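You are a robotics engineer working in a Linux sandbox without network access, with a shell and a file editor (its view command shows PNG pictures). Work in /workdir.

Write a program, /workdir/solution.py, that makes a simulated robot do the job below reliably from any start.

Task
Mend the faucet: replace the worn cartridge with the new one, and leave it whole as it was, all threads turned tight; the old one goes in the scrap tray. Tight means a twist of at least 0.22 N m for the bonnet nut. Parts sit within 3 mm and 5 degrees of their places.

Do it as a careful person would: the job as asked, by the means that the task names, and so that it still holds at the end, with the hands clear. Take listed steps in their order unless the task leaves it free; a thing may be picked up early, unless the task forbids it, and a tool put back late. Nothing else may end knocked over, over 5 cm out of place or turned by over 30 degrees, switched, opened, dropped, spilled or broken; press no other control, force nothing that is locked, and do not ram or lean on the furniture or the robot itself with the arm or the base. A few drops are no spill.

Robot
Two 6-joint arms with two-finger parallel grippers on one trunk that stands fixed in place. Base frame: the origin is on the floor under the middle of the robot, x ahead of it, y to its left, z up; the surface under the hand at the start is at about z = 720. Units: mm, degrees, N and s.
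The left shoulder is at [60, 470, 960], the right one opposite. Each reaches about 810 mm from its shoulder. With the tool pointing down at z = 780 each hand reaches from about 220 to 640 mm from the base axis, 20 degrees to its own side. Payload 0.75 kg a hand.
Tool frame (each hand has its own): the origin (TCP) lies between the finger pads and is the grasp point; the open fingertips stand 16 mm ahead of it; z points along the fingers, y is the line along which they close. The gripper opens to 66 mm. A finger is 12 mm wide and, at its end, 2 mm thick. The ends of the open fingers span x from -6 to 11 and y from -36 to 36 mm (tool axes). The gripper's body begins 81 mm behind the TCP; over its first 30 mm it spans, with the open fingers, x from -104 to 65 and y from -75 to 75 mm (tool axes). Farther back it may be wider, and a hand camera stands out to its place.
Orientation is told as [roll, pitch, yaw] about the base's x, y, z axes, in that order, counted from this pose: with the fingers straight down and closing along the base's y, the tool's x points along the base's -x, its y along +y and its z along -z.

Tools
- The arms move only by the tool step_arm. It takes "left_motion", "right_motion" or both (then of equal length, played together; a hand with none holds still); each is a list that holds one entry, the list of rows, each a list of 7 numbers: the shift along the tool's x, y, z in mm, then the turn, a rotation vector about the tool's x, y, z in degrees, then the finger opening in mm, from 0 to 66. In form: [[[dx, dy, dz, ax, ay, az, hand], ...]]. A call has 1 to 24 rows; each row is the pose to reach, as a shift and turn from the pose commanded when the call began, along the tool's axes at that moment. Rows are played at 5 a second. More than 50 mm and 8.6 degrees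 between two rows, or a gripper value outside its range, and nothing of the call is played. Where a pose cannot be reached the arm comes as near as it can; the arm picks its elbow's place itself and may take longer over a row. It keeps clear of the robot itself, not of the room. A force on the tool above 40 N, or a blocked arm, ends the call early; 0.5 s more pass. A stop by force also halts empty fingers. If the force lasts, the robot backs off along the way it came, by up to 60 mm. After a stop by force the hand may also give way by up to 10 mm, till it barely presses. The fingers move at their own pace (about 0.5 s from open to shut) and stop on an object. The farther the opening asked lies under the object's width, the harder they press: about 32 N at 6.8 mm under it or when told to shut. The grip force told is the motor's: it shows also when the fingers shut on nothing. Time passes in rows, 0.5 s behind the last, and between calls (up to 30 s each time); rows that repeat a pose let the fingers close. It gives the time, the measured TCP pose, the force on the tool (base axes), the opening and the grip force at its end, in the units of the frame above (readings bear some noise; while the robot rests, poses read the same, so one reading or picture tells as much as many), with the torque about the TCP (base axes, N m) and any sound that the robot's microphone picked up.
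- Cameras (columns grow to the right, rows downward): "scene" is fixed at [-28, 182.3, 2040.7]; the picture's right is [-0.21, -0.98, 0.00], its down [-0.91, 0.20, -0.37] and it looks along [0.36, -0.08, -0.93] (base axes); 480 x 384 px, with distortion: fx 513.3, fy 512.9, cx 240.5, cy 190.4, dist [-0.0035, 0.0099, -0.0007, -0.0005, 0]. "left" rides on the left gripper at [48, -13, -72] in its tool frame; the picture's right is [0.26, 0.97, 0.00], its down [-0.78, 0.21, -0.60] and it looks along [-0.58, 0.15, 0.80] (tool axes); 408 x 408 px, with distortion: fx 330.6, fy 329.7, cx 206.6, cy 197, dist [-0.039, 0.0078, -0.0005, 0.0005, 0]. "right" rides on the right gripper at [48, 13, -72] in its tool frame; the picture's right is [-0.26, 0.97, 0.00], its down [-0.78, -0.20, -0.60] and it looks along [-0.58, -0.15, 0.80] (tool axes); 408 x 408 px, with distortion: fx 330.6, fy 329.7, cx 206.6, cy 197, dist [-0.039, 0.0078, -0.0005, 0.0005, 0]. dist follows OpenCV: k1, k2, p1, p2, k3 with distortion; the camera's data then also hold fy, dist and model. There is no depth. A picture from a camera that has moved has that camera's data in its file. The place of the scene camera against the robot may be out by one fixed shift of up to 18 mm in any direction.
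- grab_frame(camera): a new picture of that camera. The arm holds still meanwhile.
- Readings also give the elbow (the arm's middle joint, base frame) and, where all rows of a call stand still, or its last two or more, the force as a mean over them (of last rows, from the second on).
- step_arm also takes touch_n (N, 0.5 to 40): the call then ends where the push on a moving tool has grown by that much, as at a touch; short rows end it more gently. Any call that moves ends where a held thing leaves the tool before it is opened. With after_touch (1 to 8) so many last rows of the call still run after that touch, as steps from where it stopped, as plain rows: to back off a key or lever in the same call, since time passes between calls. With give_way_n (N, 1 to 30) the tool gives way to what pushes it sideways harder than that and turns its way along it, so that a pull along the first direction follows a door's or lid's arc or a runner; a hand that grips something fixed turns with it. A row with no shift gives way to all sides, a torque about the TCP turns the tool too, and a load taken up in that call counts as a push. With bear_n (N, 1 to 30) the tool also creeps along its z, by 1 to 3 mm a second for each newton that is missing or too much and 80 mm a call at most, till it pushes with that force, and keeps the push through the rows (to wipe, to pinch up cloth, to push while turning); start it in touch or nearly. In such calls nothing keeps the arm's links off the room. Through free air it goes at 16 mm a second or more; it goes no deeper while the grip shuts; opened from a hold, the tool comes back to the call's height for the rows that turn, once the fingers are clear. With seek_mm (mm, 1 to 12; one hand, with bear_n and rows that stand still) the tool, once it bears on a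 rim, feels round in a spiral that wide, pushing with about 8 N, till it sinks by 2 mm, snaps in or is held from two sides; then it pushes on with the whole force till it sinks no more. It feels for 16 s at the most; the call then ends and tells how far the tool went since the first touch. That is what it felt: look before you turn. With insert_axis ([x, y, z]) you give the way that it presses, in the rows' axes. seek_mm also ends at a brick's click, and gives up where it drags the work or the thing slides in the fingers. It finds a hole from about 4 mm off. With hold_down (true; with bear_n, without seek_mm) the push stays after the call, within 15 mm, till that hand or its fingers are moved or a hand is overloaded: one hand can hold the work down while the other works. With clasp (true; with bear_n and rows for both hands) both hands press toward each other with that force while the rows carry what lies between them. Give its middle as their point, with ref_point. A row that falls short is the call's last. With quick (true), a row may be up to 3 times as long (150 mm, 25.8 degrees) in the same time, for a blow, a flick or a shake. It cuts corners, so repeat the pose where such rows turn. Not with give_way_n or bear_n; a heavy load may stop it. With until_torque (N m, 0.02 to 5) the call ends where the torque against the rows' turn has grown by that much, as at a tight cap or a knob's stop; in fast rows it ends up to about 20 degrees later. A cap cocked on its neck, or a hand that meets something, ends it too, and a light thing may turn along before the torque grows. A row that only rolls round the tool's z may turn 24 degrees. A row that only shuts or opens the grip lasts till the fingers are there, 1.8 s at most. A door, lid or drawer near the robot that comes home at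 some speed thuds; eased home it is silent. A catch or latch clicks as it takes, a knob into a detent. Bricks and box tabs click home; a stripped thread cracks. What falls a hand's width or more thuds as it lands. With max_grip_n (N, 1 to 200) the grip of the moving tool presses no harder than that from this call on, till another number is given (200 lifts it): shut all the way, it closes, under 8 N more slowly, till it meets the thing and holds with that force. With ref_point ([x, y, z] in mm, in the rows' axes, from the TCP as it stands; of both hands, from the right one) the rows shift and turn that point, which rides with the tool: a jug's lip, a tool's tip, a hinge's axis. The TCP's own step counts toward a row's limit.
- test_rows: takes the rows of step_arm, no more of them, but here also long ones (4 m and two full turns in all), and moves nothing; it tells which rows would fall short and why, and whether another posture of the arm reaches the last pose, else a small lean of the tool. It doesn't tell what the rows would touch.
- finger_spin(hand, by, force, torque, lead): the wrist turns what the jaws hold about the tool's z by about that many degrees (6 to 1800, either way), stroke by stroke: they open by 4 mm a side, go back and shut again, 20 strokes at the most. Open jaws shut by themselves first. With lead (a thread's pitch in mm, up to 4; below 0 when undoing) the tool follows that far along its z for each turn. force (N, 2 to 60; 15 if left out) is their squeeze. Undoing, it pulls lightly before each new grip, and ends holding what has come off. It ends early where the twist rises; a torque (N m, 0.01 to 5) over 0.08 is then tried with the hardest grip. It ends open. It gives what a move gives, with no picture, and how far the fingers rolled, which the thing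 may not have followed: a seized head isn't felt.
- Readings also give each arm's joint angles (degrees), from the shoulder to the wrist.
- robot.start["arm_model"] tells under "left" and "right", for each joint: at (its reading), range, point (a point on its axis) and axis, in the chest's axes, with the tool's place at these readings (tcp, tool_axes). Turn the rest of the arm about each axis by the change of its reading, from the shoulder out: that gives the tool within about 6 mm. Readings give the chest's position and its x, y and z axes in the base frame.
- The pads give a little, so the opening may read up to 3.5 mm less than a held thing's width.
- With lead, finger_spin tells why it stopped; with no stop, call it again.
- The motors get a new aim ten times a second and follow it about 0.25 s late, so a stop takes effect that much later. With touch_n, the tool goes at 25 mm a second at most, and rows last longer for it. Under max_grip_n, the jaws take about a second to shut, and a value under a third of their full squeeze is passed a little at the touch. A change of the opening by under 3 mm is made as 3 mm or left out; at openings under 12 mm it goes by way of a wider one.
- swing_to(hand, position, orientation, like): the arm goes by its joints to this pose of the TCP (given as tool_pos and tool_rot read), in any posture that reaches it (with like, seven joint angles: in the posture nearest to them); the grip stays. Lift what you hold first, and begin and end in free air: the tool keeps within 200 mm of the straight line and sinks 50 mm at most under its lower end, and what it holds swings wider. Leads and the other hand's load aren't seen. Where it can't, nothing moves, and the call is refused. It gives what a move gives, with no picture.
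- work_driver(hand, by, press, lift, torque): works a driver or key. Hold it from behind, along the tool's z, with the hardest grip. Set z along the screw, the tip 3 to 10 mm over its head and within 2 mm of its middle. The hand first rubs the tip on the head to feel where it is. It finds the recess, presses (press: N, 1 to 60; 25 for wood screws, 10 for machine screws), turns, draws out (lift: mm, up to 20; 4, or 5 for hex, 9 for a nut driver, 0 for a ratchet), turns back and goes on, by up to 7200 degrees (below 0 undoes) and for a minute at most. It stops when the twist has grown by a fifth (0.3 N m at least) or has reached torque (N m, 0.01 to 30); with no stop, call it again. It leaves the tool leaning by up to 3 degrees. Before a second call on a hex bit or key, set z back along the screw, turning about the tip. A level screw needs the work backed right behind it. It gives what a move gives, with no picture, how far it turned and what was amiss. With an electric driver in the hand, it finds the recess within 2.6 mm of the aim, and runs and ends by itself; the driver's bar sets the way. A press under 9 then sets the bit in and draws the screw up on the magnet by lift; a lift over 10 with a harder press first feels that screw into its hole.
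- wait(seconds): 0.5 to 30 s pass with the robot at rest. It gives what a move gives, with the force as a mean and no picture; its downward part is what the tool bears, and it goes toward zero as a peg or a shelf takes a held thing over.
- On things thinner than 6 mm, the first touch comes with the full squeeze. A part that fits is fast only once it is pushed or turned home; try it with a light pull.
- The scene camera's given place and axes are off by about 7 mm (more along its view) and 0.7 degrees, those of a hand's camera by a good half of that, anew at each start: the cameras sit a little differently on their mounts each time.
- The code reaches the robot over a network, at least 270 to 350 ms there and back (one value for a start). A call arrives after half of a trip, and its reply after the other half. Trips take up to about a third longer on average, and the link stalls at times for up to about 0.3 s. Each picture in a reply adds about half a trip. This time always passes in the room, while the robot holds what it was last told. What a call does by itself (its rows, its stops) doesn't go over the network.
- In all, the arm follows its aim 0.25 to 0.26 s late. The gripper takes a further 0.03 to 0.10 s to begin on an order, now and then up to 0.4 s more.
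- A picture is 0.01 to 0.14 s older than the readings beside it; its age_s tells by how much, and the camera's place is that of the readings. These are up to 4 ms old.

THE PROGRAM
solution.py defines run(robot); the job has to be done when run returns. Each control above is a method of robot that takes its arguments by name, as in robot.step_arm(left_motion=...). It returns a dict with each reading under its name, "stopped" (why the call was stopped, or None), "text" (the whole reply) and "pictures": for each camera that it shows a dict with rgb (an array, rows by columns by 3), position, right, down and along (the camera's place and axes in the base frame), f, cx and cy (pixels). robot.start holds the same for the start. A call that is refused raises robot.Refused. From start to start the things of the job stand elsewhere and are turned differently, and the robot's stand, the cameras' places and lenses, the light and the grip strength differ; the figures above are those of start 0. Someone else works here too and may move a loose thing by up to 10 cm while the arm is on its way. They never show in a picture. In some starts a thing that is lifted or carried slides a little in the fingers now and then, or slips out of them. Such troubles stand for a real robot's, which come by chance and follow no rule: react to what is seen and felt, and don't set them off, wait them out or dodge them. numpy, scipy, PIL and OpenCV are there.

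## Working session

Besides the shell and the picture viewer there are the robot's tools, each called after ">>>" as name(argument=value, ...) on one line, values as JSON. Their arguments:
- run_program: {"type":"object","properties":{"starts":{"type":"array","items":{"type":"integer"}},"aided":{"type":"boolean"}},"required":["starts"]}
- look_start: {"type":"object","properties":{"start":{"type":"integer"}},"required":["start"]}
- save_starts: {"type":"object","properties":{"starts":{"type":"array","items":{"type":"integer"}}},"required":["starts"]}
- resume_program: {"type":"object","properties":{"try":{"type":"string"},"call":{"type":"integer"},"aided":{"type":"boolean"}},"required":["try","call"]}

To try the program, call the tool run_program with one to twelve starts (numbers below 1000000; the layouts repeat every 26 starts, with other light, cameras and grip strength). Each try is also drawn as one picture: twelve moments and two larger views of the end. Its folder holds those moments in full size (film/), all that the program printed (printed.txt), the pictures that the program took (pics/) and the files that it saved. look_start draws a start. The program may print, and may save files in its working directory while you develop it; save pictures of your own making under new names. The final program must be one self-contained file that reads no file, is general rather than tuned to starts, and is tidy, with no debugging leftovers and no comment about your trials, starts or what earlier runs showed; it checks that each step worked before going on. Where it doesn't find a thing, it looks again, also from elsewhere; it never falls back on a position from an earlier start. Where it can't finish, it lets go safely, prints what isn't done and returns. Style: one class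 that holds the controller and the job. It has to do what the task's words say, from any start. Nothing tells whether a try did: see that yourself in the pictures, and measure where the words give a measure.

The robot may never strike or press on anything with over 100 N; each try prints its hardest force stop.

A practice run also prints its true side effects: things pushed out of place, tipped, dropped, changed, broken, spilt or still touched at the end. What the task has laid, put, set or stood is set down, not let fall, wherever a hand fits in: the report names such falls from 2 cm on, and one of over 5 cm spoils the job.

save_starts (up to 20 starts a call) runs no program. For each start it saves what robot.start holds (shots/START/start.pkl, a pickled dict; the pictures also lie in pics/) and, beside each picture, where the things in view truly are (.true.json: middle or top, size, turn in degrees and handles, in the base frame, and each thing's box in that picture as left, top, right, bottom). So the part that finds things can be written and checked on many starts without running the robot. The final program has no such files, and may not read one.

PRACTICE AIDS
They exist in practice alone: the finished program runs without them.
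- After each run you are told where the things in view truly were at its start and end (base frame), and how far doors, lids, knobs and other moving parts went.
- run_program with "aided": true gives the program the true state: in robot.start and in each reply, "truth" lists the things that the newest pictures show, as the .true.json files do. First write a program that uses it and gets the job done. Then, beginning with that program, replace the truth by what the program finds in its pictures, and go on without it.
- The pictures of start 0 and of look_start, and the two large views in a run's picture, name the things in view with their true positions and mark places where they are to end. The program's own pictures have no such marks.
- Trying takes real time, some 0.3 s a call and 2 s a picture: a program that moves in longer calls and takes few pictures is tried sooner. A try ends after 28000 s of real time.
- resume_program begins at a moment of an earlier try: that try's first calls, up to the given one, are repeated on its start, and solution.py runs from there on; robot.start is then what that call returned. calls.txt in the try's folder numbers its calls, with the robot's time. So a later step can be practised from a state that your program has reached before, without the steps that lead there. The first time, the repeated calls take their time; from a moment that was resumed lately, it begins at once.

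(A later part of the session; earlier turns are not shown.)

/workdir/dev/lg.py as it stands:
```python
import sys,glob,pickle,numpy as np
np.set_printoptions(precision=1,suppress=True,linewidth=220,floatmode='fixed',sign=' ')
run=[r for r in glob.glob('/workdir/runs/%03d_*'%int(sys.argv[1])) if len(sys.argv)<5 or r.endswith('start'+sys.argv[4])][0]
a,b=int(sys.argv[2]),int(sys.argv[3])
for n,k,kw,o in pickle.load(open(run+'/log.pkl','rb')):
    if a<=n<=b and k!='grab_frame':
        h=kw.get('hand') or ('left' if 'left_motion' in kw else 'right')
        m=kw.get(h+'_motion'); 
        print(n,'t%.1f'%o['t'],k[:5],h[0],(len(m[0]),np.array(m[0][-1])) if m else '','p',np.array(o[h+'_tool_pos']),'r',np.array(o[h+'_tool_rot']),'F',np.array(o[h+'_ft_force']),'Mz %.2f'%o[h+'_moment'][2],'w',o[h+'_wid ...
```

```bash
cd /workdir; grep -n "" runs/031_start1/printed.txt | sed -n '/state 355/,$p' | cut -c1-220 | head -50; python dev/lg.py 31 355 385 1
```

```text
77:=== state 355 ('nut', 'faucet')
78: 355-355 t694 plan  ('nut', 'faucet') left tool [ 334.18  256.77  740.98] tilt 0 -> faucet
79: 357-358 t700 sight l nut True | est-true [-0.07 -3.10  0.13] yaw -142/-22 tilt 0/0
80: 358-358 t700 plan  ('nut', 'faucet') left tool [ 333.93  256.90  740.93] tilt 0 -> faucet
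81: 359-360 t703 sight l nut True | est-true [ 0.03 -3.15  0.12] yaw -142/-22 tilt 0/0
82: 360-360 t703 plan  ('nut', 'faucet') left tool [ 334.03  256.85  740.92] tilt 0 -> faucet
83: 361-362 t705 sight l nut True | est-true [-0.02 -3.01  0.14] yaw -142/-22 tilt 0/0
84: 362-362 t705 plan  ('nut', 'faucet') left tool [ 333.98  256.99  740.94] tilt 0 -> faucet
85: 363-364 t708 sight l nut True | est-true [-0.02 -3.18  0.13] yaw -142/-22 tilt 0/0
86: 364-364 t708 plan  ('nut', 'faucet') left tool [ 333.98  256.82  740.93] tilt 0 -> faucet
87: 365-366 t710 sight l nut True | est-true [-0.13 -3.20  0.05] yaw -142/-22 tilt 0/0
88: 366-366 t710 plan  ('nut', 'faucet') left tool [ 333.87  256.80  740.85] tilt 0 -> faucet
89: 367-368 t713 sight l nut True | est-true [-0.14 -3.10  0.02] yaw -142/-22 tilt 0/0
90:Trying again: the bonnet nut does not stay where it is seen
91: 368-370 t718 free_hands  
92: 370-370 t718 plan  ('nut', 'faucet') left tool [ 333.86  256.90  740.82] tilt 0 -> faucet
93: 372-373 t722 sight l nut True | est-true [-0.24 -2.99  0.27] yaw -142/-22 tilt 0/0
94: 373-373 t722 plan  ('nut', 'faucet') left tool [ 333.76  257.01  741.07] tilt 0 -> faucet
95: 374-375 t725 sight l nut True | est-true [-0.05 -3.07  0.15] yaw -142/-22 tilt 0/0
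96: 375-375 t725 plan  ('nut', 'faucet') left tool [ 333.95  256.93  740.95] tilt 0 -> faucet
97: 376-377 t727 sight l nut True | est-true [-0.16 -3.10 -0.03] yaw -142/-22 tilt 0/0
98: 377-377 t727 plan  ('nut', 'faucet') left tool [ 333.84  256.90  740.77] tilt 0 -> faucet
99: 378-379 t730 sight l nut True | est-true [-0.01 -3.26  0.13] yaw -142/-22 tilt 0/0
100: 379-379 t730 plan  ('nut', 'faucet') left tool [ 333.99  256.74  740.93] tilt 0 -> faucet
101: 380-381 t732 sight l nut True | est-true [-0.17 -2.99  0.09] yaw -142/-22 tilt 0/0
102: 381-381 t732 plan  ('nut', 'faucet') left tool [ 333.83  257.01  740.89] tilt 0 -> faucet
103: 382-383 t735 sight l nut True | est-true [-0.01 -3.25  0.21] yaw -142/-22 tilt 0/0
104:Trying again: the bonnet nut does not stay where it is seen
105: 383-385 t740 free_hands  
106: 385-385 t740 plan  ('nut', 'faucet') left tool [ 333.99  256.75  741.01] tilt 0 -> faucet
107: 387-388 t744 sight l nut True | est-true [-0.00 -3.25  0.04] yaw -142/-22 tilt 0/0
108: 388-388 t744 plan  ('nut', 'faucet') left tool [ 334.00  256.75  740.84] tilt 0 -> faucet
109: 389-390 t746 sight l nut True | est-true [ 0.09 -3.13  0.19] yaw -142/-22 tilt 0/0
110: 390-390 t746 plan  ('nut', 'faucet') left tool [ 334.09  256.87  740.99] tilt 0 -> faucet
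111: 391-392 t749 sight l nut True | est-true [-0.01 -3.08  0.19] yaw -142/-22 tilt 0/0
112: 392-392 t749 plan  ('nut', 'faucet') left tool [ 333.99  256.92  740.99] tilt 0 -> faucet
113: 393-394 t752 sight l nut True | est-true [-0.15 -3.07  0.23] yaw -142/-22 tilt 0/0
114: 394-394 t752 plan  ('nut', 'faucet') left tool [ 333.85  256.93  741.03] tilt 0 -> faucet
115: 395-396 t754 sight l nut True | est-true [-0.06 -3.23  0.04] yaw -142/-22 tilt 0/0
116: 396-396 t754 plan  ('nut', 'faucet') left tool [ 333.94  256.77  740.84] tilt 0 -> faucet
117: 397-398 t757 sight l nut True | est-true [ 0.05 -3.09 -0.01] yaw -142/-22 tilt 0/0
118:Trying again: the bonnet nut does not stay where it is seen
119: 398-400 t761 free_hands  
120: 400-400 t761 plan  ('nut', 'faucet') left tool [ 334.05  256.91  740.79] tilt 0 -> faucet
121: 402-403 t766 sight l nut True | est-true [-0.04 -3.00  0.02] yaw -142/-22 tilt 0/0
122: 403-403 t766 plan  ('nut', 'faucet') left tool [ 333.96  257.00  740.82] tilt 0 -> faucet
123: 404-405 t768 sight l nut True | est-true [-0.13 -3.38  0.12] yaw -142/-22 tilt 0/0
124: 405-405 t768 plan  ('nut', 'faucet') left tool [ 333.87  256.62  740.92] tilt 0 -> faucet
125: 406-407 t771 sight l nut True | est-true [-0.10 -3.10  0.17] yaw -142/-22 tilt 0/0
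126: 407-407 t771 plan  ('nut', 'faucet') left tool [ 333.90  256.90  740.97] tilt 0 -> faucet
356 t698.0 step_ l (13, array([-50.8, 139.1,  54.8,  -0.4,  -0.4, -19.7,  66.0])) p [ 348.6  253.8  927.4] r [-7.3  1.1 64.7] F [ 0.9 -0.2 -0.2] Mz 0.01 w 66.0 
357 t700.2 step_ l (7, array([ 2.2,  0.1, 99.2, -0.0,  0.2,  0.2, 66.0])) p [ 358.8  244.1  830.3] r [-7.3  1.1 64.6] F [ 2.4 -1.2 -0.1] Mz -0.01 w 66.0 
359 t702.8 step_ l (5, array([-0.0,  0.3,  0.1, -0.0,  0.0,  0.0, 66.0])) p [ 355.4  244.2  829.4] r [-6.8  1.2 64.6] F [ 2.8 -3.7 -2.5] Mz -0.09 w 66.0 
361 t705.4 step_ l (5, array([-0.0, -0.1,  0.0,  0.0, -0.0, -0.0, 66.0])) p [ 355.2  244.0  828.3] r [-6.8  1.2 64.3] F [-2.4  0.5 -1.0] Mz -0.02 w 66.0 
363 t707.9 step_ l (5, array([-0.1,  0.1, -0.0, -0.0, -0.0,  0.0, 66.0])) p [ 355.6  243.8  829.4] r [-7.0  1.3 64.3] F [-2.3  0.7 -2.4] Mz 0.08 w 66.0 
365 t710.4 step_ l (5, array([ 0.2, -0.1,  0.0,  0.0,  0.0, -0.0, 66.0])) p [ 355.7  244.6  828.5] r [-6.8  1.2 64.3] F [-2.6  0.6 -1.9] Mz -0.03 w 66.0 
367 t713.0 step_ l (5, array([ 0.1,  0.1,  0.1, -0.0,  0.0,  0.0, 66.0])) p [ 355.6  245.1  828.3] r [-6.8  1.2 64.5] F [ 1.6 -0.9 -0.1] Mz -0.05 w 66.0 
369 t714.9 step_ l (2, array([  0.0,   0.0,   0.0,   0.0,   0.0,   0.0,  66.0])) p [ 355.6  245.0  828.4] r [-6.8  1.2 64.5] F [ 1.4 -0.4 -0.4] Mz -0.03 w 66.0 
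370 t717.8 step_ l (9, array([  3.7, -26.2, -82.9,   7.1,   2.2,  -0.5,  66.0])) p [ 368.7  235.6  915.5] r [-14.4   3.7  64.5] F [-1.3  0.5 -1.9] Mz -0.01 w 66.0 
371 t719.9 step_ l (6, array([ -5.1,  23.9, -19.7,  -7.0,  -2.4,   0.3,  66.0])) p [ 346.9  252.1  927.7] r [-7.3  1.1 64.8] F [ 5.0 -4.7  1.4] Mz 0.01 w 66.0 
372 t722.1 step_ l (7, array([ 2.2,  0.1, 99.3, -0.0,  0.2,  0.2, 66.0])) p [ 355.6  244.4  829.0] r [-7.1  1.3 64.5] F [ 1.7 -0.7 -0.5] Mz 0.02 w 66.0 
374 t724.8 step_ l (5, array([-0.1,  0.1, -0.3, -0.0, -0.0, -0.0, 66.0])) p [ 354.8  245.1  829.0] r [-6.8  1.2 64.6] F [-4.2  2.9 -1.2] Mz -0.04 w 66.0 
376 t727.3 step_ l (5, array([-0.0, -0.2,  0.1,  0.0,  0.0, -0.0, 66.0])) p [ 355.1  244.8  827.3] r [-6.7  1.2 64.6] F [-5.5  1.4 -4.0] Mz -0.03 w 66.0 
378 t729.8 step_ l (5, array([ 0.1,  0.1,  0.2, -0.0,  0.0,  0.0, 66.0])) p [ 356.1  244.4  827.9] r [-6.8  1.2 64.5] F [ 2.3 -3.4 -2.6] Mz -0.05 w 66.0 
380 t732.3 step_ l (5, array([ 0.1, -0.2, -0.2,  0.0, -0.0, -0.0, 66.0])) p [ 355.0  243.3  828.8] r [-6.8  1.2 64.6] F [-3.9  2.4 -1.2] Mz -0.06 w 66.0 
382 t734.8 step_ l (5, array([-0.2,  0.3,  0.0, -0.0, -0.0,  0.0, 66.0])) p [ 355.1  243.3  828.8] r [-6.9  1.2 64.3] F [ 1.7 -1.0 -2.1] Mz -0.01 w 66.0 
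384 t736.9 step_ l (2, array([  0.0,   0.0,   0.0,   0.0,   0.0,   0.0,  66.0])) p [ 355.2  243.3  828.9] r [-6.9  1.2 64.3] F [ 0.9 -0.6 -2.7] Mz 0.00 w 66.0 
385 t739.5 step_ l (9, array([  5.6, -26.7, -83.4,   7.2,   2.2,  -0.3,  66.0])) p [ 368.4  234.4  915.7] r [-14.4   3.5  64.0] F [ 0.6 -1.8 -0.2] Mz 0.01 w 66.0 
```

```bash
cd /workdir; cat dev/ds.py dev/vz.py; ls runs/031_start1 | head -30
```

```text
import sys; sys.path[:0]=['/workdir/dev']
from prog import *; import pickle,glob,time
from vz import sheet,loadpics
np.set_printoptions(precision=2,suppress=True,linewidth=220,floatmode='fixed',sign=' ')
def data(s):
    run=glob.glob(f'/workdir/runs/0{18 if s<4 else 19 if s<15 else 20}_start{s}')[0]
    st,views,truth,arms,places=pickle.load(open(run+'/log.pkl','rb'))
    c=[c for c in loadpics(run,'scene') if not c['name'].startswith('000')][0]
    t=truth['lever']; yaw=t['yaw']-90; F=np.array(t['centre'][:2])-30.5*np.array([np.cos(np.radians(yaw)),np.sin(np.radians(yaw))])
    return SimpleNamespace(st=st,views=views,truth=truth,arms=arms,places=places,scene=c,faucet=upright((*F,720),yaw))
def overlay(im,view,group,place,col=(0,255,0),s=1):
    p,_=seen_edges(view,group,place,()); 
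    for u in project(view,carry(place,p)): cv2.circle(im,tuple(np.int32(((u+.5)*s-.5)*16)),8,col,-1,cv2.LINE_AA,4)
import numpy as np, cv2, pickle, json, glob
from PIL import Image
def proj(c,P):
    P=np.atleast_2d(np.array(P,float))-np.array(c['position'])
    x=P@np.array(c['right']);y=P@np.array(c['down']);z=P@np.array(c['along'])
    x=x/z;y=y/z;k1,k2,p1,p2,k3=c['dist'];r=x*x+y*y;g=1+k1*r+k2*r*r+k3*r**3
    xd=x*g+2*p1*x*y+p2*(r+2*x*x);yd=y*g+p1*(r+2*y*y)+2*p2*x*y
    return np.c_[c['f']*xd+c['cx'],c['fy']*yd+c['cy']]
def sheet(ims,path,n=4,s=1.0,labels=None):
    ims=[cv2.resize(np.ascontiguousarray(i),None,fx=s,fy=s,interpolation=cv2.INTER_CUBIC) for i in ims]
    h=max(i.shape[0] for i in ims);w=max(i.shape[1] for i in ims)
    n=min(n,len(ims))
    W=np.zeros((h*((len(ims)+n-1)//n),w*n,3),np.uint8)
    for k,i in enumerate(ims):
        if i.ndim==2: i=np.dstack([i]*3)
        if labels: cv2.putText(i,str(labels[k]),(3,14),0,.45,(255,255,0),1)
        W[h*(k//n):h*(k//n)+i.shape[0],w*(k%n):w*(k%n)+i.shape[1]]=i
    Image.fromarray(W).save(path)
def loadpics(run,cam='*'):
    out=[]
    for f in sorted(glob.glob(f'{run}/pics/*_{cam}.png')):
        c=json.load(open(f[:-4]+'.json')); c['rgb']=np.array(Image.open(f).convert('RGB')); c['name']=f.split('/')[-1][:-4]; out.append(c)
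    return out
def circ(c,r,n=48):
    t=np.linspace(0,2*np.pi,n+1); return np.array(c)+np.c_[r*np.cos(t),r*np.sin(t),0*t]
def poly(im,uv,col=(0,255,0),s=1):
    cv2.polylines(im,[np.round(((uv+.5)*s-.5)*16).astype(np.int32)],False,col,1,cv2.LINE_AA,4)
calls.txt
film
film.png
log.pkl
pics
printed.txt
solution.py
state152.pkl
state232.pkl
state27.pkl
state355.pkl
state62.pkl
state96.pkl
views.pkl
```

```bash
cd /workdir; sed -n '55,78p' runs/031_start1/printed.txt | cut -c1-250; python dev/lg.py 31 335 356 1; python - <<'E'
import pickle
L=pickle.load(open('/workdir/runs/031_start1/log.pkl','rb'))
for n,k,kw,o in L:
    if n in (349,350,351,352,353,354,356): print(n,o['text'][:900]); print()
E
```

```text
 232-232 t472 plan  ('new', 'faucet') right tool [ 458.00   23.62  787.99] tilt 26 -> [ 296.49   11.24    0.00]
 235-236 t480 sight r new False | est-true [-20.55  20.00   0.30] yaw 0/-142 tilt 0/0
 238-239 t486 sight r new True | est-true [-0.89 -2.66  0.50] yaw -142/-142 tilt 0/0
 239-239 t486 plan  ('new', 'faucet') left tool [ 478.37    8.68  788.72] tilt 18 -> [ 296.49   11.24    0.00]
 244-245 t505 sight l new True | est-true [-1.40 -3.22 -0.87] yaw -144/-142 tilt 0/0
 248-249 t513 grip l w 9.0 hold [-17.59   0.00 -66.79 -14.43  13.81 -89.12]
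 250-251 t515 check_hold l w 9.0 hold [-16.07  -0.28 -66.88 -14.52  14.28 -88.36] | est-true [-0.74 -3.52 -0.45] yaw -143/-142 tilt 1/1
 255-256 t529 check_hold l w 9.0 hold [-16.05  -0.23 -66.77 -14.37  14.29 -87.93] | est-true [-0.49 -2.02 -0.77] yaw 1/1 tilt 0/0
 257-265 t542 bear l most 3 used 3.0 True left 19.0 off [ 0.32 -2.49 20.20 -0.63 -0.17  0.17]
 267-268 t547 sight l new True | est-true [-0.46 -2.13 -1.41] yaw 1/0 tilt 0/0
 268-268 t547 plan  ('new', 'faucet') left tool [ 297.09    8.84  788.29] tilt 0 -> faucet
 272-273 t565 sight l new True | est-true [-0.65 -2.39 -1.46] yaw 0/0 tilt 0/0
 275-276 t572 grip l w 9.0 hold [   0.03    0.00  -69.88    0.23   -0.06 -179.91]
 277-278 t574 check_hold l w 9.0 hold [  -0.72   -0.74  -70.39   -0.88   -1.06 -179.34] | est-true [-1.52 -1.77 -0.85] yaw 1/0 tilt 1/0
 283-284 t592 check_hold l w 9.0 hold [  -1.06   -0.56  -70.35   -1.48   -0.82 -179.47] | est-true [ 0.19 -3.17 -0.78] yaw -135/-136 tilt 0/1
 286-292 t604 bear l most 4 used 1.5 True left 0.3 off [-0.20 -0.35 -0.04 -0.21  0.05  0.07]
 284-292 t604 enter l 
 292-318 t638 bear l most 24 used 24.0 False left 3.6 off [ 0.28 -0.42  5.49 -0.67 -0.19 -0.03]
 321-321 t642 gauge  new 4.1 | est-true [-0.23 -2.96  0.86] yaw -135/-135 tilt 0/1
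 330-352 t688 bear l most 30 used 19.4 False left 32.5 off [-1.56  2.35 58.77 -2.11 -2.02  0.14]
 321-354 t694 press_home l 
 355-355 t694 gauge  new 2.4 | est-true [-0.23 -1.96 -1.20] yaw -135/-135 tilt 0/2
=== state 355 ('nut', 'faucet')
 355-355 t694 plan  ('nut', 'faucet') left tool [ 334.18  256.77  740.98] tilt 0 -> faucet
335 t667.2 step_ l (2, array([ 0.7,  1.1, -0.4, -1.1,  0.1,  0.0, 16.0])) p [ 401.8  122.7  991.3] r [-0.4 -1.3 44.9] F [-4.7  5.6 -4.1] Mz 0.01 w 16.1 
336 t668.4 step_ l (2, array([ 0.1,  1.0,  4.0, -1.3,  0.0, -0.0, 16.0])) p [ 400.4  124.3  992.3] r [ 0.4 -1.3 44.9] F [-10.6  11.0  -5.2] Mz -0.01 w 16.1 
337 t669.6 step_ l (2, array([ 0.7,  4.0, 14.5, -2.3,  0.1,  0.0, 16.0])) p [ 399.7  125.3  981.5] r [ 2.2 -1.3 44.9] F [-1.4  1.8  2.3] Mz 0.02 w 16.1 
338 t670.9 step_ l (2, array([-0.0, -2.4, 10.6,  0.7, -0.1,  0.0, 16.0])) p [ 400.4  124.9  971.3] r [ 1.8 -1.3 44.9] F [ 3.2 -2.0  4.7] Mz 0.03 w 16.1 
339 t672.1 step_ l (2, array([ 0.6,  0.0, 10.3, -0.0, -0.0,  0.0, 16.0])) p [ 400.1  125.4  961.0] r [ 1.7 -1.3 44.9] F [ 1.2 -1.6  4.2] Mz 0.02 w 16.1 
340 t673.3 step_ l (2, array([ 0.1, -0.1, 10.2,  0.0,  0.0,  0.0, 16.0])) p [ 400.4  125.3  952.3] r [ 1.6 -1.3 44.8] F [ 1.7 -1.8  4.3] Mz -0.02 w 16.1 
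341 t674.6 step_ l (2, array([-0.1, -0.1,  8.6, -0.0,  0.0,  0.0, 16.0])) p [ 400.2  125.5  944.3] r [ 1.6 -1.2 44.8] F [ 2.0 -1.7  5.1] Mz -0.01 w 16.1 
342 t675.8 step_ l (2, array([-0.1, -0.1,  8.1,  0.0, -0.0,  0.0, 16.0])) p [ 400.3  125.3  936.3] r [ 1.7 -1.2 44.8] F [ 1.1 -2.9  4.4] Mz 0.00 w 16.1 
343 t677.0 step_ l (2, array([ 0.3, -0.2,  7.8,  0.0, -0.0,  0.0, 16.0])) p [ 400.1  125.7  926.5] r [ 1.7 -1.2 44.8] F [-0.2  0.0  5.0] Mz -0.01 w 16.1 
344 t678.3 step_ l (2, array([ 0.1, -0.2,  9.3,  0.0,  0.0,  0.0, 16.0])) p [ 399.2  126.6  916.9] r [ 1.7 -1.2 44.8] F [ 1.5 -1.9  5.0] Mz -0.03 w 16.1 
345 t679.5 step_ l (2, array([ 0.0, -0.2,  9.4,  0.0, -0.0,  0.0, 16.0])) p [ 400.3  125.7  908.2] r [ 1.6 -1.2 44.8] F [ 2.3 -1.3  8.7] Mz 0.00 w 15.8 
346 t680.8 step_ l (2, array([ 0.1, -0.2,  8.6, -0.0,  0.0,  0.0, 16.0])) p [ 401.4  124.7  907.6] r [ 1.0 -1.2 44.8] F [ 3.1 -3.9 19.7] Mz -0.05 w 15.0 
347 t682.1 step_ l (2, array([ 0.5,  2.9, 10.1, -1.3,  0.1,  0.0, 16.0])) p [ 401.5  124.9  906.6] r [ 0.8 -1.4 44.9] F [ 4.0 -3.3 24.6] Mz -0.02 w 15.2 
348 t683.4 step_ l (2, array([-0.0, -0.5, -0.9,  0.2,  0.2,  0.1, 16.0])) p [ 401.5  124.9  906.6] r [ 0.8 -1.4 44.9] F [  0.6   0.6  22.4] Mz 0.02 w 15.4 
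349 t684.6 step_ l (2, array([ 0.0,  0.0,  0.2, -0.0, -0.0,  0.0, 16.0])) p [ 401.5  124.9  906.7] r [ 0.8 -1.4 44.9] F [  0.7   0.2  21.8] Mz 0.00 w 15.4 
350 t685.9 step_ l (2, array([ 0.0,  0.0, -0.1, -0.0, -0.0, -0.0, 16.0])) p [ 401.4  124.9  906.7] r [ 0.8 -1.4 44.9] F [-0.9  1.5 22.4] Mz 0.01 w 15.4 
351 t687.2 step_ l (2, array([-0.0, -0.0,  0.0,  0.0,  0.0, -0.0, 16.0])) p [ 401.4  124.9  906.7] r [ 0.7 -1.4 44.9] F [-0.2  0.8 21.4] Mz 0.03 w 15.4 
352 t688.5 step_ l (2, array([ -3.5,  -6.5, -68.1,   8.2,  -0.3,  -0.4,  16.0])) p [ 402.6  123.1  932.7] r [-2.4 -1.4 44.9] F [-0.3  0.1 -4.0] Mz 0.05 w 16.1 
353 t690.8 step_ l (7, array([ -0.6,  -0.8, -50.7,   3.1,   0.0,  -0.1,  16.0])) p [ 402.1  124.4  995.1] r [-7.3 -1.4 45.0] F [-5.8  5.5 -5.4] Mz 0.01 w 16.1 
354 t693.7 step_ l (2, array([  0.0,   0.0,   0.0,   0.0,   0.0,   0.0,  66.0])) p [ 402.4  123.5  995.9] r [-7.6 -1.3 45.1] F [ 1.5 -3.7  2.6] Mz 0.03 w 66.0 
356 t698.0 step_ l (13, array([-50.8, 139.1,  54.8,  -0.4,  -0.4, -19.7,  66.0])) p [ 348.6  253.8  927.4] r [-7.3  1.1 64.7] F [ 0.9 -0.2 -0.2] Mz 0.01 w 66.0 
349 t: 684.6
left_tool_pos: [401.5, 124.9, 906.7]
left_tool_rot: [0.8, -1.4, 44.9]
left_ft_force: [0.7, 0.2, 21.8]
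left_moment: [0.01, -0.02, 0.0]
left_width: 15.4
left_finger_force: 0.1
left_joint angles: [45.9, 29.7, 0.0, 76.8, -1.4, 74.3, 91.1]
left_elbow: [199.0, 326.0, 1191.0]
right_tool_pos: [258.6, -496.9, 1062.2]
right_tool_rot: [-2.9, 0.3, 2.3]
right_ft_force: [-0.3, -0.7, -0.6]
right_moment: [-0.02, 0.01, 0.0]
right_width: 66.0
right_finger_force: 0.2
right_joint angles: [-4.8, -30.2, 0.0, 117.9, -2.9, 92.4, -7.3]
right_elbow: [-39.0, -462.0, 1249.0]
left joints allow a turn about the tool's z of: [260.0, -80.0]
chest position: [-0.4, -0.1, 960.0]
chest axes: [[1.0, 0.0, 0.0004], [0.0, 1.0, 0.0], [-0.0004, 0.0, 1.0]]

350 t: 685.9
left_tool_pos: [401.4, 124.9, 906.7]
left_tool_rot: [0.8, -1.4, 44.9]
left_ft_force: [-0.9, 1.5, 22.4]
left_moment: [0.03, -0.01, 0.01]
left_width: 15.4
left_finger_force: 0.0
left_joint angles: [45.9, 29.7, 0.0, 76.8, -1.4, 74.3, 91.1]
left_elbow: [199.0, 326.0, 1191.0]
right_tool_pos: [258.6, -496.9, 1062.2]
right_tool_rot: [-2.9, 0.3, 2.3]
right_ft_force: [0.3, 0.0, -0.1]
right_moment: [0.04, 0.0, -0.01]
right_width: 66.0
right_finger_force: 0.1
right_joint angles: [-4.8, -30.2, 0.0, 117.9, -2.9, 92.4, -7.3]
right_elbow: [-39.0, -462.0, 1249.0]
left joints allow a turn about the tool's z of: [260.0, -80.0]
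chest position: [-0.4, -0.1, 960.0]
chest axes: [[1.0, 0.0, 0.0004], [0.0, 1.0, 0.0], [-0.0004, 0.0, 1.0]]

351 t: 687.2
left_tool_pos: [401.4, 124.9, 906.7]
left_tool_rot: [0.7, -1.4, 44.9]
left_ft_force: [-0.2, 0.8, 21.4]
left_mean force: [-0.26, 0.94, 22.39]
left_moment: [0.02, 0.03, 0.03]
left_width: 15.4
left_finger_force: 0.0
left_joint angles: [45.9, 29.7, 0.0, 76.8, -1.4, 74.3, 91.1]
left_elbow: [199.0, 326.0, 1191.0]
right_tool_pos: [258.6, -496.9, 1062.2]
right_tool_rot: [-2.9, 0.3, 2.3]
right_ft_force: [0.2, 0.5, 0.7]
right_mean force: [-0.15, 0.02, -0.02]
right_moment: [0.0, -0.02, 0.02]
right_width: 66.0
right_finger_force: 0.1
right_joint angles: [-4.8, -30.2, 0.0, 117.9, -2.9, 92.4, -7.3]
right_elbow: [-39.0, -462.0, 1249.0]
left joints allow a turn about the tool's z of: [260.0, -80.0]
chest position: [-0.4, -0.1, 960.0]
chest axes: [[1.0, 0.0, 0.0004], [0.0, 1.0, 0.0], [-0.0004, 0.0, 1.0]]

352 t: 688.5
left_tool_pos: [402.6, 123.1, 932.7]
left_tool_rot: [-2.4, -1.4, 44.9]
left_ft_force: [-0.3, 0.1, -4.0]
left_moment: [0.16, 0.16, 0.05]
left_width: 16.1
left_finger_force: 0.1
left_joint angles: [45.9, 26.5, 0.0, 76.9, -1.4, 74.2, 91.1]
left_elbow: [189.8, 335.0, 1201.9]
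right_tool_pos: [258.6, -496.9, 1062.2]
right_tool_rot: [-2.9, 0.3, 2.3]
right_ft_force: [0.1, -0.3, 1.0]
right_moment: [0.03, -0.01, 0.03]
right_width: 66.0
right_finger_force: 0.1
right_joint angles: [-4.8, -30.2, 0.0, 117.9, -2.9, 92.4, -7.3]
right_elbow: [-39.0, -462.0, 1249.0]
left joints allow a turn about the tool's z of: [260.0, -80.0]
chest position: [-0.1, -0.1, 960.0]
chest axes: [[1.0, 0.0, 0.0], [0.0, 1.0, 0.0], [0.0, 0.0, 1.0]]

353 t: 690.8
left_tool_pos: [402.1, 124.4, 995.1]
left_tool_rot: [-7.3, -1.4, 45.0]
left_ft_force: [-5.8, 5.5, -5.4]
left_moment: [-0.29, -0.15, 0.01]
left_width: 16.1
left_finger_force: 0.1
left_joint angles: [45.9, 20.8, 0.0, 74.3, -1.5, 77.7, 91.0]
left_elbow: [173.2, 354.1, 1219.1]
right_tool_pos: [258.6, -496.9, 1062.2]
right_tool_rot: [-2.9, 0.3, 2.3]
right_ft_force: [0.0, -0.1, 0.5]
right_moment: [-0.03, -0.01, -0.02]
right_width: 66.0
right_finger_force: 0.0
right_joint angles: [-4.8, -30.2, 0.0, 117.9, -2.9, 92.4, -7.3]
right_elbow: [-39.0, -462.0, 1249.0]
left joints allow a turn about the tool's z of: [260.0, -80.0]
chest position: [-0.1, -0.1, 960.0]
chest axes: [[1.0, 0.0, 0.0], [0.0, 1.0, 0.0], [0.0, 0.0, 1.0]]

354 t: 693.7
left_tool_pos: [402.4, 123.5, 995.9]
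left_tool_rot: [-7.6, -1.3, 45.1]
left_ft_force: [1.5, -3.7, 2.6]
left_mean force: [2.74, -3.25, 2.4]
left_moment: [0.27, 0.16, 0.03]
left_width: 66.0
left_finger_force: 0.1
left_joint angles: [45.9, 20.7, 0.0, 74.1, -1.4, 77.6, 91.0]
left_elbow: [173.2, 354.1, 1219.1]
right_tool_pos: [258.6, -496.9, 1062.2]
right_tool_rot: [-2.9, 0.3, 2.3]
right_ft_force: [0.2, 0.3, -0.5]
right_mean force: [0.15, 0.09, 0.04]
right_moment: [-0.04, 0.0, -0.01]
right_width: 66.0
right_finger_force: 0.1
right_joint angles: [-4.8, -30.2, 0.0, 117.9, -2.9, 92.4, -7.3]
right_elbow: [-39.0, -462.0, 1249.0]
left joints allow a turn about the tool's z of: [260.0, -80.0]
chest position: [-0.1, -0.1, 960.0]
chest axes: [[1.0, 0.0, 0.0], [0.0, 1.0, 0.0], [0.0, 0.0, 1.0]]

356 t: 698.0
left_tool_pos: [348.6, 253.8, 927.4]
left_tool_rot: [-7.3, 1.1, 64.7]
left_ft_force: [0.9, -0.2, -0.2]
left_moment: [-0.08, -0.06, 0.01]
left_width: 66.0
left_finger_force: 0.1
left_joint angles: [37.1, 1.3, 0.0, 115.1, -0.5, 56.3, 102.1]
left_elbow: [113.0, 430.1, 1258.9]
right_tool_pos: [258.6, -496.9, 1062.2]
right_tool_rot: [-2.9, 0.3, 2.3]
right_ft_force: [0.4, -0.1, -0.1]
right_moment: [0.01, 0.0, -0.02]
right_width: 66.0
right_finger_force: 0.1
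right_joint angles: [-4.8, -30.2, 0.0, 117.9, -2.9, 92.4, -7.3]
right_elbow: [-39.0, -462.0, 1249.0]
left joints allow a turn about the tool's z of: [270.0, -70.0]
chest position: [-0.1, -0.1, 960.0]
chest axes: [[1.0, 0.0, 0.0], [0.0, 1.0, 0.0], [0.0, 0.0, 1.0]]
```

```bash
cd /workdir; python dev/lg.py 31 292 335 1 | cut -c1-200; python - <<'E'
import pickle
L=pickle.load(open('/workdir/runs/031_start1/log.pkl','rb'))
for n,k,kw,o in L:
    if 290<n<336:
        l=[l for l in o['text'].split('\n') if not l.startswith(('left_','right_','chest','t:','Picture','picture')) and 'joints allow' not in l and l.strip()]
        if l: print(n,l)
E
```

```text
292 t604.2 step_ l (1, array([ -0.2,  -3.0, -17.3,   2.1,   0.0,  -0.1,   0.0])) p [ 404.0  120.6  910.5] r [ 0.9 -2.2 44.3] F [-4.6  3.8 -6.9] Mz -0.02 w 9.0 
293 t605.4 step_ l (2, array([-0.1,  2.4, 16.7, -1.5, -0.3,  0.2,  0.0])) p [ 404.5  120.6  910.3] r [ 0.8 -2.3 44.3] F [ 3.8 -3.3  9.4] Mz -0.01 w 9.0 
294 t606.7 step_ l (2, array([ 0.8,  1.3,  5.0, -0.6,  0.1,  0.0,  0.0])) p [ 404.5  120.6  910.1] r [ 0.8 -2.3 44.3] F [ 1.7 -2.1 10.1] Mz 0.02 w 9.0 
295 t607.9 step_ l (2, array([ 0.5,  1.5,  5.6, -0.7,  0.1,  0.0,  0.0])) p [ 404.4  120.8  908.4] r [ 0.7 -2.3 44.3] F [ 3.6 -3.6 14.2] Mz -0.04 w 9.0 
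296 t609.1 step_ l (2, array([ 0.1, -0.0,  1.5,  0.0,  0.0,  0.0,  0.0])) p [ 404.5  120.7  907.0] r [ 0.8 -2.2 44.4] F [ 1.2 -1.2 13.0] Mz 0.01 w 9.0 
297 t610.4 step_ l (2, array([ 0.1, -0.0,  1.1,  0.0, -0.0,  0.1,  0.0])) p [ 404.3  120.7  906.1] r [ 0.9 -2.2 44.4] F [ 3.5 -2.4 14.3] Mz 0.01 w 9.0 
298 t611.6 step_ l (2, array([-0.2, -0.0,  1.2,  0.0, -0.1,  0.0,  0.0])) p [ 404.0  120.6  905.0] r [ 0.9 -2.2 44.4] F [ 2.8 -2.1 13.3] Mz -0.02 w 9.0 
299 t612.9 step_ l (2, array([-0.2, -0.0,  1.0,  0.0, -0.0, -0.0,  0.0])) p [ 404.1  120.7  903.5] r [ 0.9 -2.2 44.4] F [ 3.0 -3.8 13.9] Mz 0.02 w 9.0 
300 t614.2 step_ l (2, array([ 0.0, -0.0,  1.5,  0.0,  0.0,  0.1,  0.0])) p [ 404.2  120.5  901.0] r [ 1.0 -2.2 44.4] F [ 1.5 -1.7 14.3] Mz 0.09 w 9.0 
301 t615.5 step_ l (2, array([ 0.2, -0.0,  2.5,  0.0,  0.1, -0.0,  0.0])) p [ 404.2  120.8  898.7] r [ 0.8 -2.3 44.3] F [ 3.7 -3.4 14.8] Mz 0.05 w 9.0 
302 t616.6 step_ l (2, array([ 0.3, -0.0,  2.2, -0.0,  0.0, -0.1,  0.0])) p [ 403.9  120.6  897.0] r [ 0.8 -2.3 44.2] F [ 3.7 -3.7 14.2] Mz 0.01 w 9.0 
303 t617.9 step_ l (2, array([-0.6, -0.0,  1.8, -0.0,  0.0, -0.1,  0.0])) p [ 404.0  120.7  896.0] r [ 0.8 -2.2 44.3] F [ 3.4 -3.2 14.7] Mz 0.00 w 9.0 
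304 t619.2 step_ l (2, array([ 0.5, -0.0,  0.9,  0.0, -0.1,  0.1,  0.0])) p [ 404.1  120.8  895.1] r [ 0.7 -2.2 44.3] F [ 3.6 -3.5 13.8] Mz 0.00 w 9.0 
305 t620.4 step_ l (2, array([ 0.7,  2.0,  7.3, -0.9,  0.1,  0.0,  0.0])) p [ 403.9  121.3  890.4] r [ 1.0 -2.3 44.3] F [ 6.1 -5.3 15.7] Mz 0.00 w 9.0 
306 t621.6 step_ l (2, array([ 0.3, -0.1,  4.7,  0.0,  0.0, -0.0,  0.0])) p [ 404.1  121.4  884.7] r [ 1.1 -2.3 44.3] F [ 5.9 -4.0 15.4] Mz 0.00 w 9.0 
307 t622.9 step_ l (2, array([ 0.2, -0.1,  5.8,  0.0,  0.0,  0.1,  0.0])) p [ 404.5  121.3  883.6] r [ 1.1 -2.3 44.3] F [ 3.6 -2.0 22.2] Mz 0.01 w 9.0 
308 t624.2 step_ l (2, array([ 0.2, -0.0,  1.1, -0.0,  0.0,  0.0,  0.0])) p [ 404.7  121.3  883.5] r [ 1.0 -2.3 44.3] F [ 5.7 -3.6 27.1] Mz 0.03 w 9.0 
309 t625.5 step_ l (2, array([ 0.8,  2.6,  7.7, -1.0,  0.1, -0.0,  0.0])) p [ 404.7  121.9  883.1] r [ 0.8 -2.3 44.4] F [ 4.1 -2.2 29.4] Mz -0.02 w 9.0 
310 t626.8 step_ l (2, array([ 1.5,  3.2, 10.0, -1.3,  0.1,  0.1,  0.0])) p [ 404.4  122.0  881.1] r [ 0.6 -2.2 44.4] F [10.2 -6.6 32.6] Mz -0.01 w 9.0 
311 t628.1 step_ l (2, array([-0.1,  0.9,  1.8, -0.3, -0.0,  0.0,  0.0])) p [ 404.4  122.0  880.6] r [ 0.6 -2.2 44.3] F [ 5.3 -2.7 30.9] Mz 0.04 w 9.0 
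312 t629.3 step_ l (2, array([ 0.8,  3.9, 11.6, -1.5,  0.1, -0.1,  0.0])) p [ 404.6  122.1  879.6] r [ 0.7 -2.2 44.5] F [  3.9   1.4  38.6] Mz 0.06 w 9.0 
313 t631.1 step_ l (2, array([ 0.9,  4.4, 13.8, -1.8,  0.1,  0.2,  0.0])) p [ 404.3  121.7  879.6] r [ 0.5 -2.2 44.4] F [ 2.6 -2.8 14.7] Mz -0.01 w 9.0 
314 t632.4 step_ l (2, array([-0.0,  2.9,  6.4, -1.1,  0.0, -0.0,  0.0])) p [ 404.3  121.8  879.6] r [ 0.5 -2.2 44.4] F [ 5.2 -4.3 18.4] Mz 0.00 w 9.0 
315 t633.6 step_ l (2, array([ 0.0, -0.0, -0.0,  0.0, -0.0,  0.0,  0.0])) p [ 404.3  121.8  879.7] r [ 0.5 -2.2 44.4] F [ 4.3 -3.7 16.8] Mz -0.03 w 9.0 
316 t634.8 step_ l (2, array([ 0.1,  0.0, -0.0, -0.0, -0.0,  0.0,  0.0])) p [ 404.3  121.8  879.7] r [ 0.5 -2.1 44.4] F [-2.1  3.6 13.6] Mz -0.01 w 9.0 
317 t636.2 step_ l (2, array([ 0.0,  0.0, -0.0,  0.0, -0.0,  0.0,  0.0])) p [ 404.3  121.8  879.7] r [ 0.5 -2.1 44.4] F [-2.5  2.1 13.5] Mz -0.02 w 9.0 
318 t637.6 step_ l (2, array([ -6.1, -17.3, -82.0,  11.0,  -0.3,  -0.5,   0.0])) p [ 404.4  120.7  881.5] r [ 0.4 -2.0 44.2] F [  5.0  -8.9 -24.0] Mz -0.03 w 9.0 
319 t639.1 step_ l (2, array([  0.0,   0.0,   0.0,   0.0,   0.0,   0.0,  66.0])) p [ 414.0  113.8  927.8] r [-5.8 -2.3 44.6] F [-0.2 -1.1 -5.6] Mz -0.03 w 65.6 
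320 t641.7 step_ l (9, array([ -4.6, -12.1, -93.2,   6.3,  -0.2,  -0.3,  66.0])) p [  414.5   113.6  1030.6] r [-13.4  -2.4  45.1] F [ 4.7 -4.6  2.3] Mz 0.02 w 65.6 
322 t646.5 step_ l (15, array([ 4.4, 19.5, 68.9, -6.3,  0.9, -0.0, 66.0])) p [ 414.9  116.7  960.0] r [-7.1 -1.5 45.1] F [ 3.6 -3.5  1.8] Mz 0.01 w 65.6 
323 t648.1 step_ l (2, array([  0.0,   0.0,   0.0,   0.0,   0.0,   0.0,  16.0])) p [ 415.4  116.2  960.1] r [-7.3 -1.5 45.1] F [ 2.3 -1.7 -0.6] Mz 0.00 w 16.1 
324 t651.1 step_ l (10, array([ 0.2, -0.1, 12.0,  0.0,  0.0,  0.0, 16.0])) p [ 414.1  115.2  945.0] r [-6.8 -1.5 45.2] F [-1.6  0.5 -2.0] Mz 0.03 w 16.1 
325 t652.7 step_ l (4, array([-1.0,  3.4, -1.0, -0.0, -0.0, -0.1, 16.0])) p [ 411.4  117.9  939.8] r [-6.0 -1.5 44.9] F [ 4.4 -5.3 -1.1] Mz -0.06 w 16.1 
326 t654.4 step_ l (4, array([ 1.1,  1.8,  3.9, -0.7,  0.1,  0.0, 16.0])) p [ 411.0  118.0  940.7] r [-5.9 -1.5 45.0] F [-5.2  5.0 -4.5] Mz 0.00 w 16.1 
327 t656.0 step_ l (4, array([ 0.9,  1.9,  3.4, -0.6,  0.0,  0.0, 16.0])) p [ 410.4  117.1  940.4] r [-5.8 -1.4 45.0] F [ 6.1 -5.9  1.5] Mz 0.05 w 16.1 
328 t657.7 step_ l (4, array([ 0.4,  1.7,  3.3, -0.6,  0.1,  0.0, 16.0])) p [ 408.1  120.1  935.2] r [-5.1 -1.5 44.8] F [ 8.0 -8.3  2.3] Mz 0.02 w 16.1 
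329 t659.3 step_ l (4, array([ 0.7,  0.9,  3.1, -0.5,  0.1, -0.0, 16.0])) p [ 406.9  120.1  933.1] r [-4.7 -1.3 45.2] F [-6.3  6.9 -4.1] Mz 0.00 w 16.1 
330 t661.0 step_ l (4, array([ 0.3,  0.4,  2.3, -0.3, -0.0,  0.2, 16.0])) p [ 406.7  119.2  932.5] r [-4.5 -1.5 44.8] F [ 1.6 -1.4  1.2] Mz 0.01 w 16.1 
331 t662.2 step_ l (2, array([  1.2,  -2.2, -28.5,  -1.2,   0.1,   0.0,  16.0])) p [ 405.7  120.2  955.0] r [-2.7 -1.5 44.9] F [-4.2  4.2 -5.9] Mz -0.01 w 16.1 
332 t663.4 step_ l (2, array([ -0.3,   1.4, -17.5,  -0.7,  -0.0,  -0.0,  16.0])) p [ 403.6  121.0  968.6] r [-1.6 -1.3 44.8] F [-2.8  2.8 -5.7] Mz 0.01 w 16.1 
333 t664.7 step_ l (2, array([-0.9,  1.1, -8.2, -0.8, -0.2, -0.2, 16.0])) p [ 403.0  121.5  977.8] r [-1.1 -1.3 44.9] F [-4.0  4.2 -6.4] Mz 0.01 w 16.1 
334 t666.0 step_ l (2, array([ 0.3,  1.1, -2.5, -0.9,  0.0,  0.0, 16.0])) p [ 402.8  122.3  985.9] r [-0.8 -1.4 44.9] F [-3.7  4.5 -4.8] Mz 0.02 w 16.1 
335 t667.2 step_ l (2, array([ 0.7,  1.1, -0.4, -1.1,  0.1,  0.0, 16.0])) p [ 401.8  122.7  991.3] r [-0.4 -1.3 44.9] F [-4.7  5.6 -4.1] Mz 0.01 w 16.1 
321 ['taken']
```

```bash
cd /workdir; sed -n '/state 325/,$p' runs/031_start2/printed.txt | cut -c1-230 | head -40;  sed -n '/state 329/,$p' runs/031_start6/printed.txt | cut -c1-230 | head -24; python - <<'E'
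import pickle
L=pickle.load(open('/workdir/runs/031_start1/log.pkl','rb'))
print(L[312][3]['text'])
E
```

```text
=== state 325 ('nut', 'faucet')
 325-325 t662 plan  ('nut', 'faucet') left tool [ 343.17  319.28  741.51] tilt 0 -> faucet
 327-328 t670 sight l nut True | est-true [-2.23 -3.04  0.59] yaw 17/-43 tilt 0/0
 328-328 t670 plan  ('nut', 'faucet') left tool [ 430.89  284.95  739.48] tilt 36 -> [341.44  -4.60  45.00]
   >> 331 step_arm stopped in row 8 (left hand): the force on the tool passed its limit at 40 N (the readings are from after the stop); the commanded pose is now the measured one ['stopped in row 8 (left hand): the force on the to
 333-334 t687 sight l nut True | est-true [-2.66 -3.71  0.50] yaw 17/-43 tilt 0/0
 337-338 t695 grip l w 49.9 hold [ -6.53   0.00 -18.45   5.65  35.46  16.57]
 339-340 t698 check_hold l w 49.9 hold [ -6.19  -0.09 -18.48   5.41  35.23  16.74] | est-true [-2.68 -3.77 -0.27] yaw 17/-43 tilt 1/0
Trying again: the bonnet nut can't be put in place as it is held
 340-341 free_hands RAISES there is no clear way for the left arm
Trying again: there is no clear way for the left arm
 341-342 free_hands RAISES there is no clear way for the left arm
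Trying again: there is no clear way for the left arm
 342-343 free_hands RAISES there is no clear way for the left arm
Trying again: there is no clear way for the left arm
 343-344 free_hands RAISES there is no clear way for the left arm
Trying again: there is no clear way for the left arm
 351-356 t740 bear l most 3 used 3.0 True left 32.2 off [ 4.67 -1.12 32.24 -0.30 -0.92  0.15]
 344-358 t744 free_hands  
 358-358 t744 plan  ('nut', 'faucet') left tool [ 346.24  319.19  753.27] tilt 0 -> faucet
 361-362 t757 sight l nut True | est-true [ 2.12 -2.86  0.61] yaw -45/-69 tilt 0/180
 362-362 t757 plan  ('nut', 'faucet') left tool [ 349.12  268.14  741.41] tilt 0 -> faucet
 366-367 t770 sight l nut True | est-true [ 0.09 -6.39  2.45] yaw -48/-69 tilt 0/180
 369-370 t777 grip l w 49.8 hold [ -2.39   0.00 -21.92  -0.10   0.22  11.50]
 371-372 check_hold RAISES the bonnet nut is not seen in the fingers
Trying again: the bonnet nut is not seen in the fingers
 377-384 t802 bear l most 3 used 3.0 True left 21.1 off [ 1.88 -1.50 21.26 -0.55 -0.41  0.26]
 372-386 t806 free_hands  
 386-386 t806 plan  ('nut', 'faucet') left tool [ 343.28  318.69  742.24] tilt 0 -> faucet
 387-388 t811 sight l nut True | est-true [ 2.36 -3.73 -0.12] yaw 6/-99 tilt 0/180
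 390-391 t818 grip l w 50.2 hold [  0.45   0.00 -20.94  -0.19  -0.77  26.06]
 392-393 check_hold RAISES the bonnet nut is not seen in the fingers
Trying again: the bonnet nut is not seen in the fingers
 396-407 t844 bear l most 3 used 3.0 True left 14.3 off [ 0.05 -0.53 14.31  0.07 -0.25 -0.09]
 393-409 t849 free_hands  
 409-409 t849 plan  ('nut', 'faucet') left tool [ 341.40  319.90  735.31] tilt 0 -> faucet
 410-411 t854 sight l nut True
 411-411 t854 plan  ('nut', 'faucet') left tool [ 345.19  324.20  741.01] tilt 0 -> faucet
 412-413 t859 sight l nut True
 415-416 t866 grip l w 50.1 hold [ -1.21   0.00 -22.25   0.34   0.29 -36.10]
=== state 329 ('nut', 'faucet')
 329-329 t660 plan  ('nut', 'faucet') left tool [ 394.01  368.60  740.84] tilt 0 -> faucet
 332-333 t672 sight l nut False
 335-336 t678 sight l nut True | est-true [-8.43  1.85  0.57] yaw 20/141 tilt 0/0
 336-336 t678 plan  ('nut', 'faucet') left tool [ 352.34  434.62  741.22] tilt 10 -> [305.66  -2.83   0.00]
 339-340 t690 sight l nut True | est-true [-8.64  1.37  0.22] yaw 20/141 tilt 0/0
 342-343 t697 grip l w 49.3 hold [  3.27   0.00 -20.52 -14.06  -2.89 154.55]
 344-345 t700 check_hold l w 49.3 hold [  1.30  -0.02 -20.65 -13.38  -2.40 154.48] | est-true [-8.30  1.34  0.11] yaw 20/140 tilt 1/0
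Trying again: the bonnet nut can't be put in place as it is held
 351-359 t726 bear l most 3 used 3.0 True left 18.4 off [ 1.28  0.28 18.98 -0.02 -0.38  0.35]
 345-361 t730 free_hands  
 361-361 t730 plan  ('nut', 'faucet') left tool [ 395.36  368.69  739.97] tilt 0 -> faucet
 362-363 t735 sight l nut True | est-true [-8.91  1.97  0.08] yaw 107/-133 tilt 0/0
 365-366 t742 grip l w 49.3 hold [   0.82    0.00  -21.03    0.06    0.36 -137.74]
 367-368 t744 check_hold l w 49.3 hold [   1.10   -0.17  -20.90   -0.07    0.27 -137.56] | est-true [-9.02  1.83 -0.47] yaw 107/-133 tilt 0/0
 373-374 t762 check_hold l w 49.3 hold [   1.10   -0.18  -20.99   -0.23    0.25 -137.51] | est-true [-8.70  0.56  0.01] yaw -92/28 tilt 0/0
 376-384 t777 bear l most 4 used 3.3 True left 0.9 off [-0.08 -0.33  1.39 -0.07 -0.18  0.04]
 374-384 t777 enter l 
 384-389 t783 bear l most 3 used 3.0 True left 11.8 off [-0.02 -0.45 12.06 -0.29 -0.27 -0.17]
 390-390 t784 sweep l [-70, 240]
 392-393 t790 grip l w 49.3 hold [  0.68   0.00 -23.04  -0.50  -0.50 152.65]
 401-402 t813 grip l w 49.6 hold [  1.12   0.00 -22.18  -0.74  -0.50 152.78]
 410-411 t837 grip l w 49.9 hold [ -0.38   0.00 -21.69  -0.44   0.11 152.53]
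 419-420 t868 grip l w 50.2 hold [ -0.25   0.00 -21.27  -0.46  -0.06 152.53]
t: 631.1
left_tool_pos: [404.3, 121.7, 879.6]
left_tool_rot: [0.5, -2.2, 44.4]
left_ft_force: [2.6, -2.8, 14.7]
left_moment: [0.0, 0.29, -0.01]
left_width: 9.0
left_finger_force: 31.1
left_joint angles: [46.2, 32.1, 0.0, 78.0, -2.3, 70.4, 91.3]
left_elbow: [205.0, 319.1, 1182.9]
right_tool_pos: [258.6, -496.9, 1062.2]
right_tool_rot: [-2.9, 0.3, 2.3]
right_ft_force: [-0.7, -0.1, -0.9]
right_moment: [0.0, 0.01, -0.03]
right_width: 66.0
right_finger_force: 0.1
right_joint angles: [-4.8, -30.2, 0.0, 117.9, -2.9, 92.4, -7.3]
right_elbow: [-39.0, -462.0, 1249.0]
left joints allow a turn about the tool's z of: [260.0, -80.0]
chest position: [-0.3, -0.1, 960.0]
chest axes: [[1.0, 0.0, 0.0002], [0.0, 1.0, 0.0], [-0.0002, 0.0, 1.0]]
```

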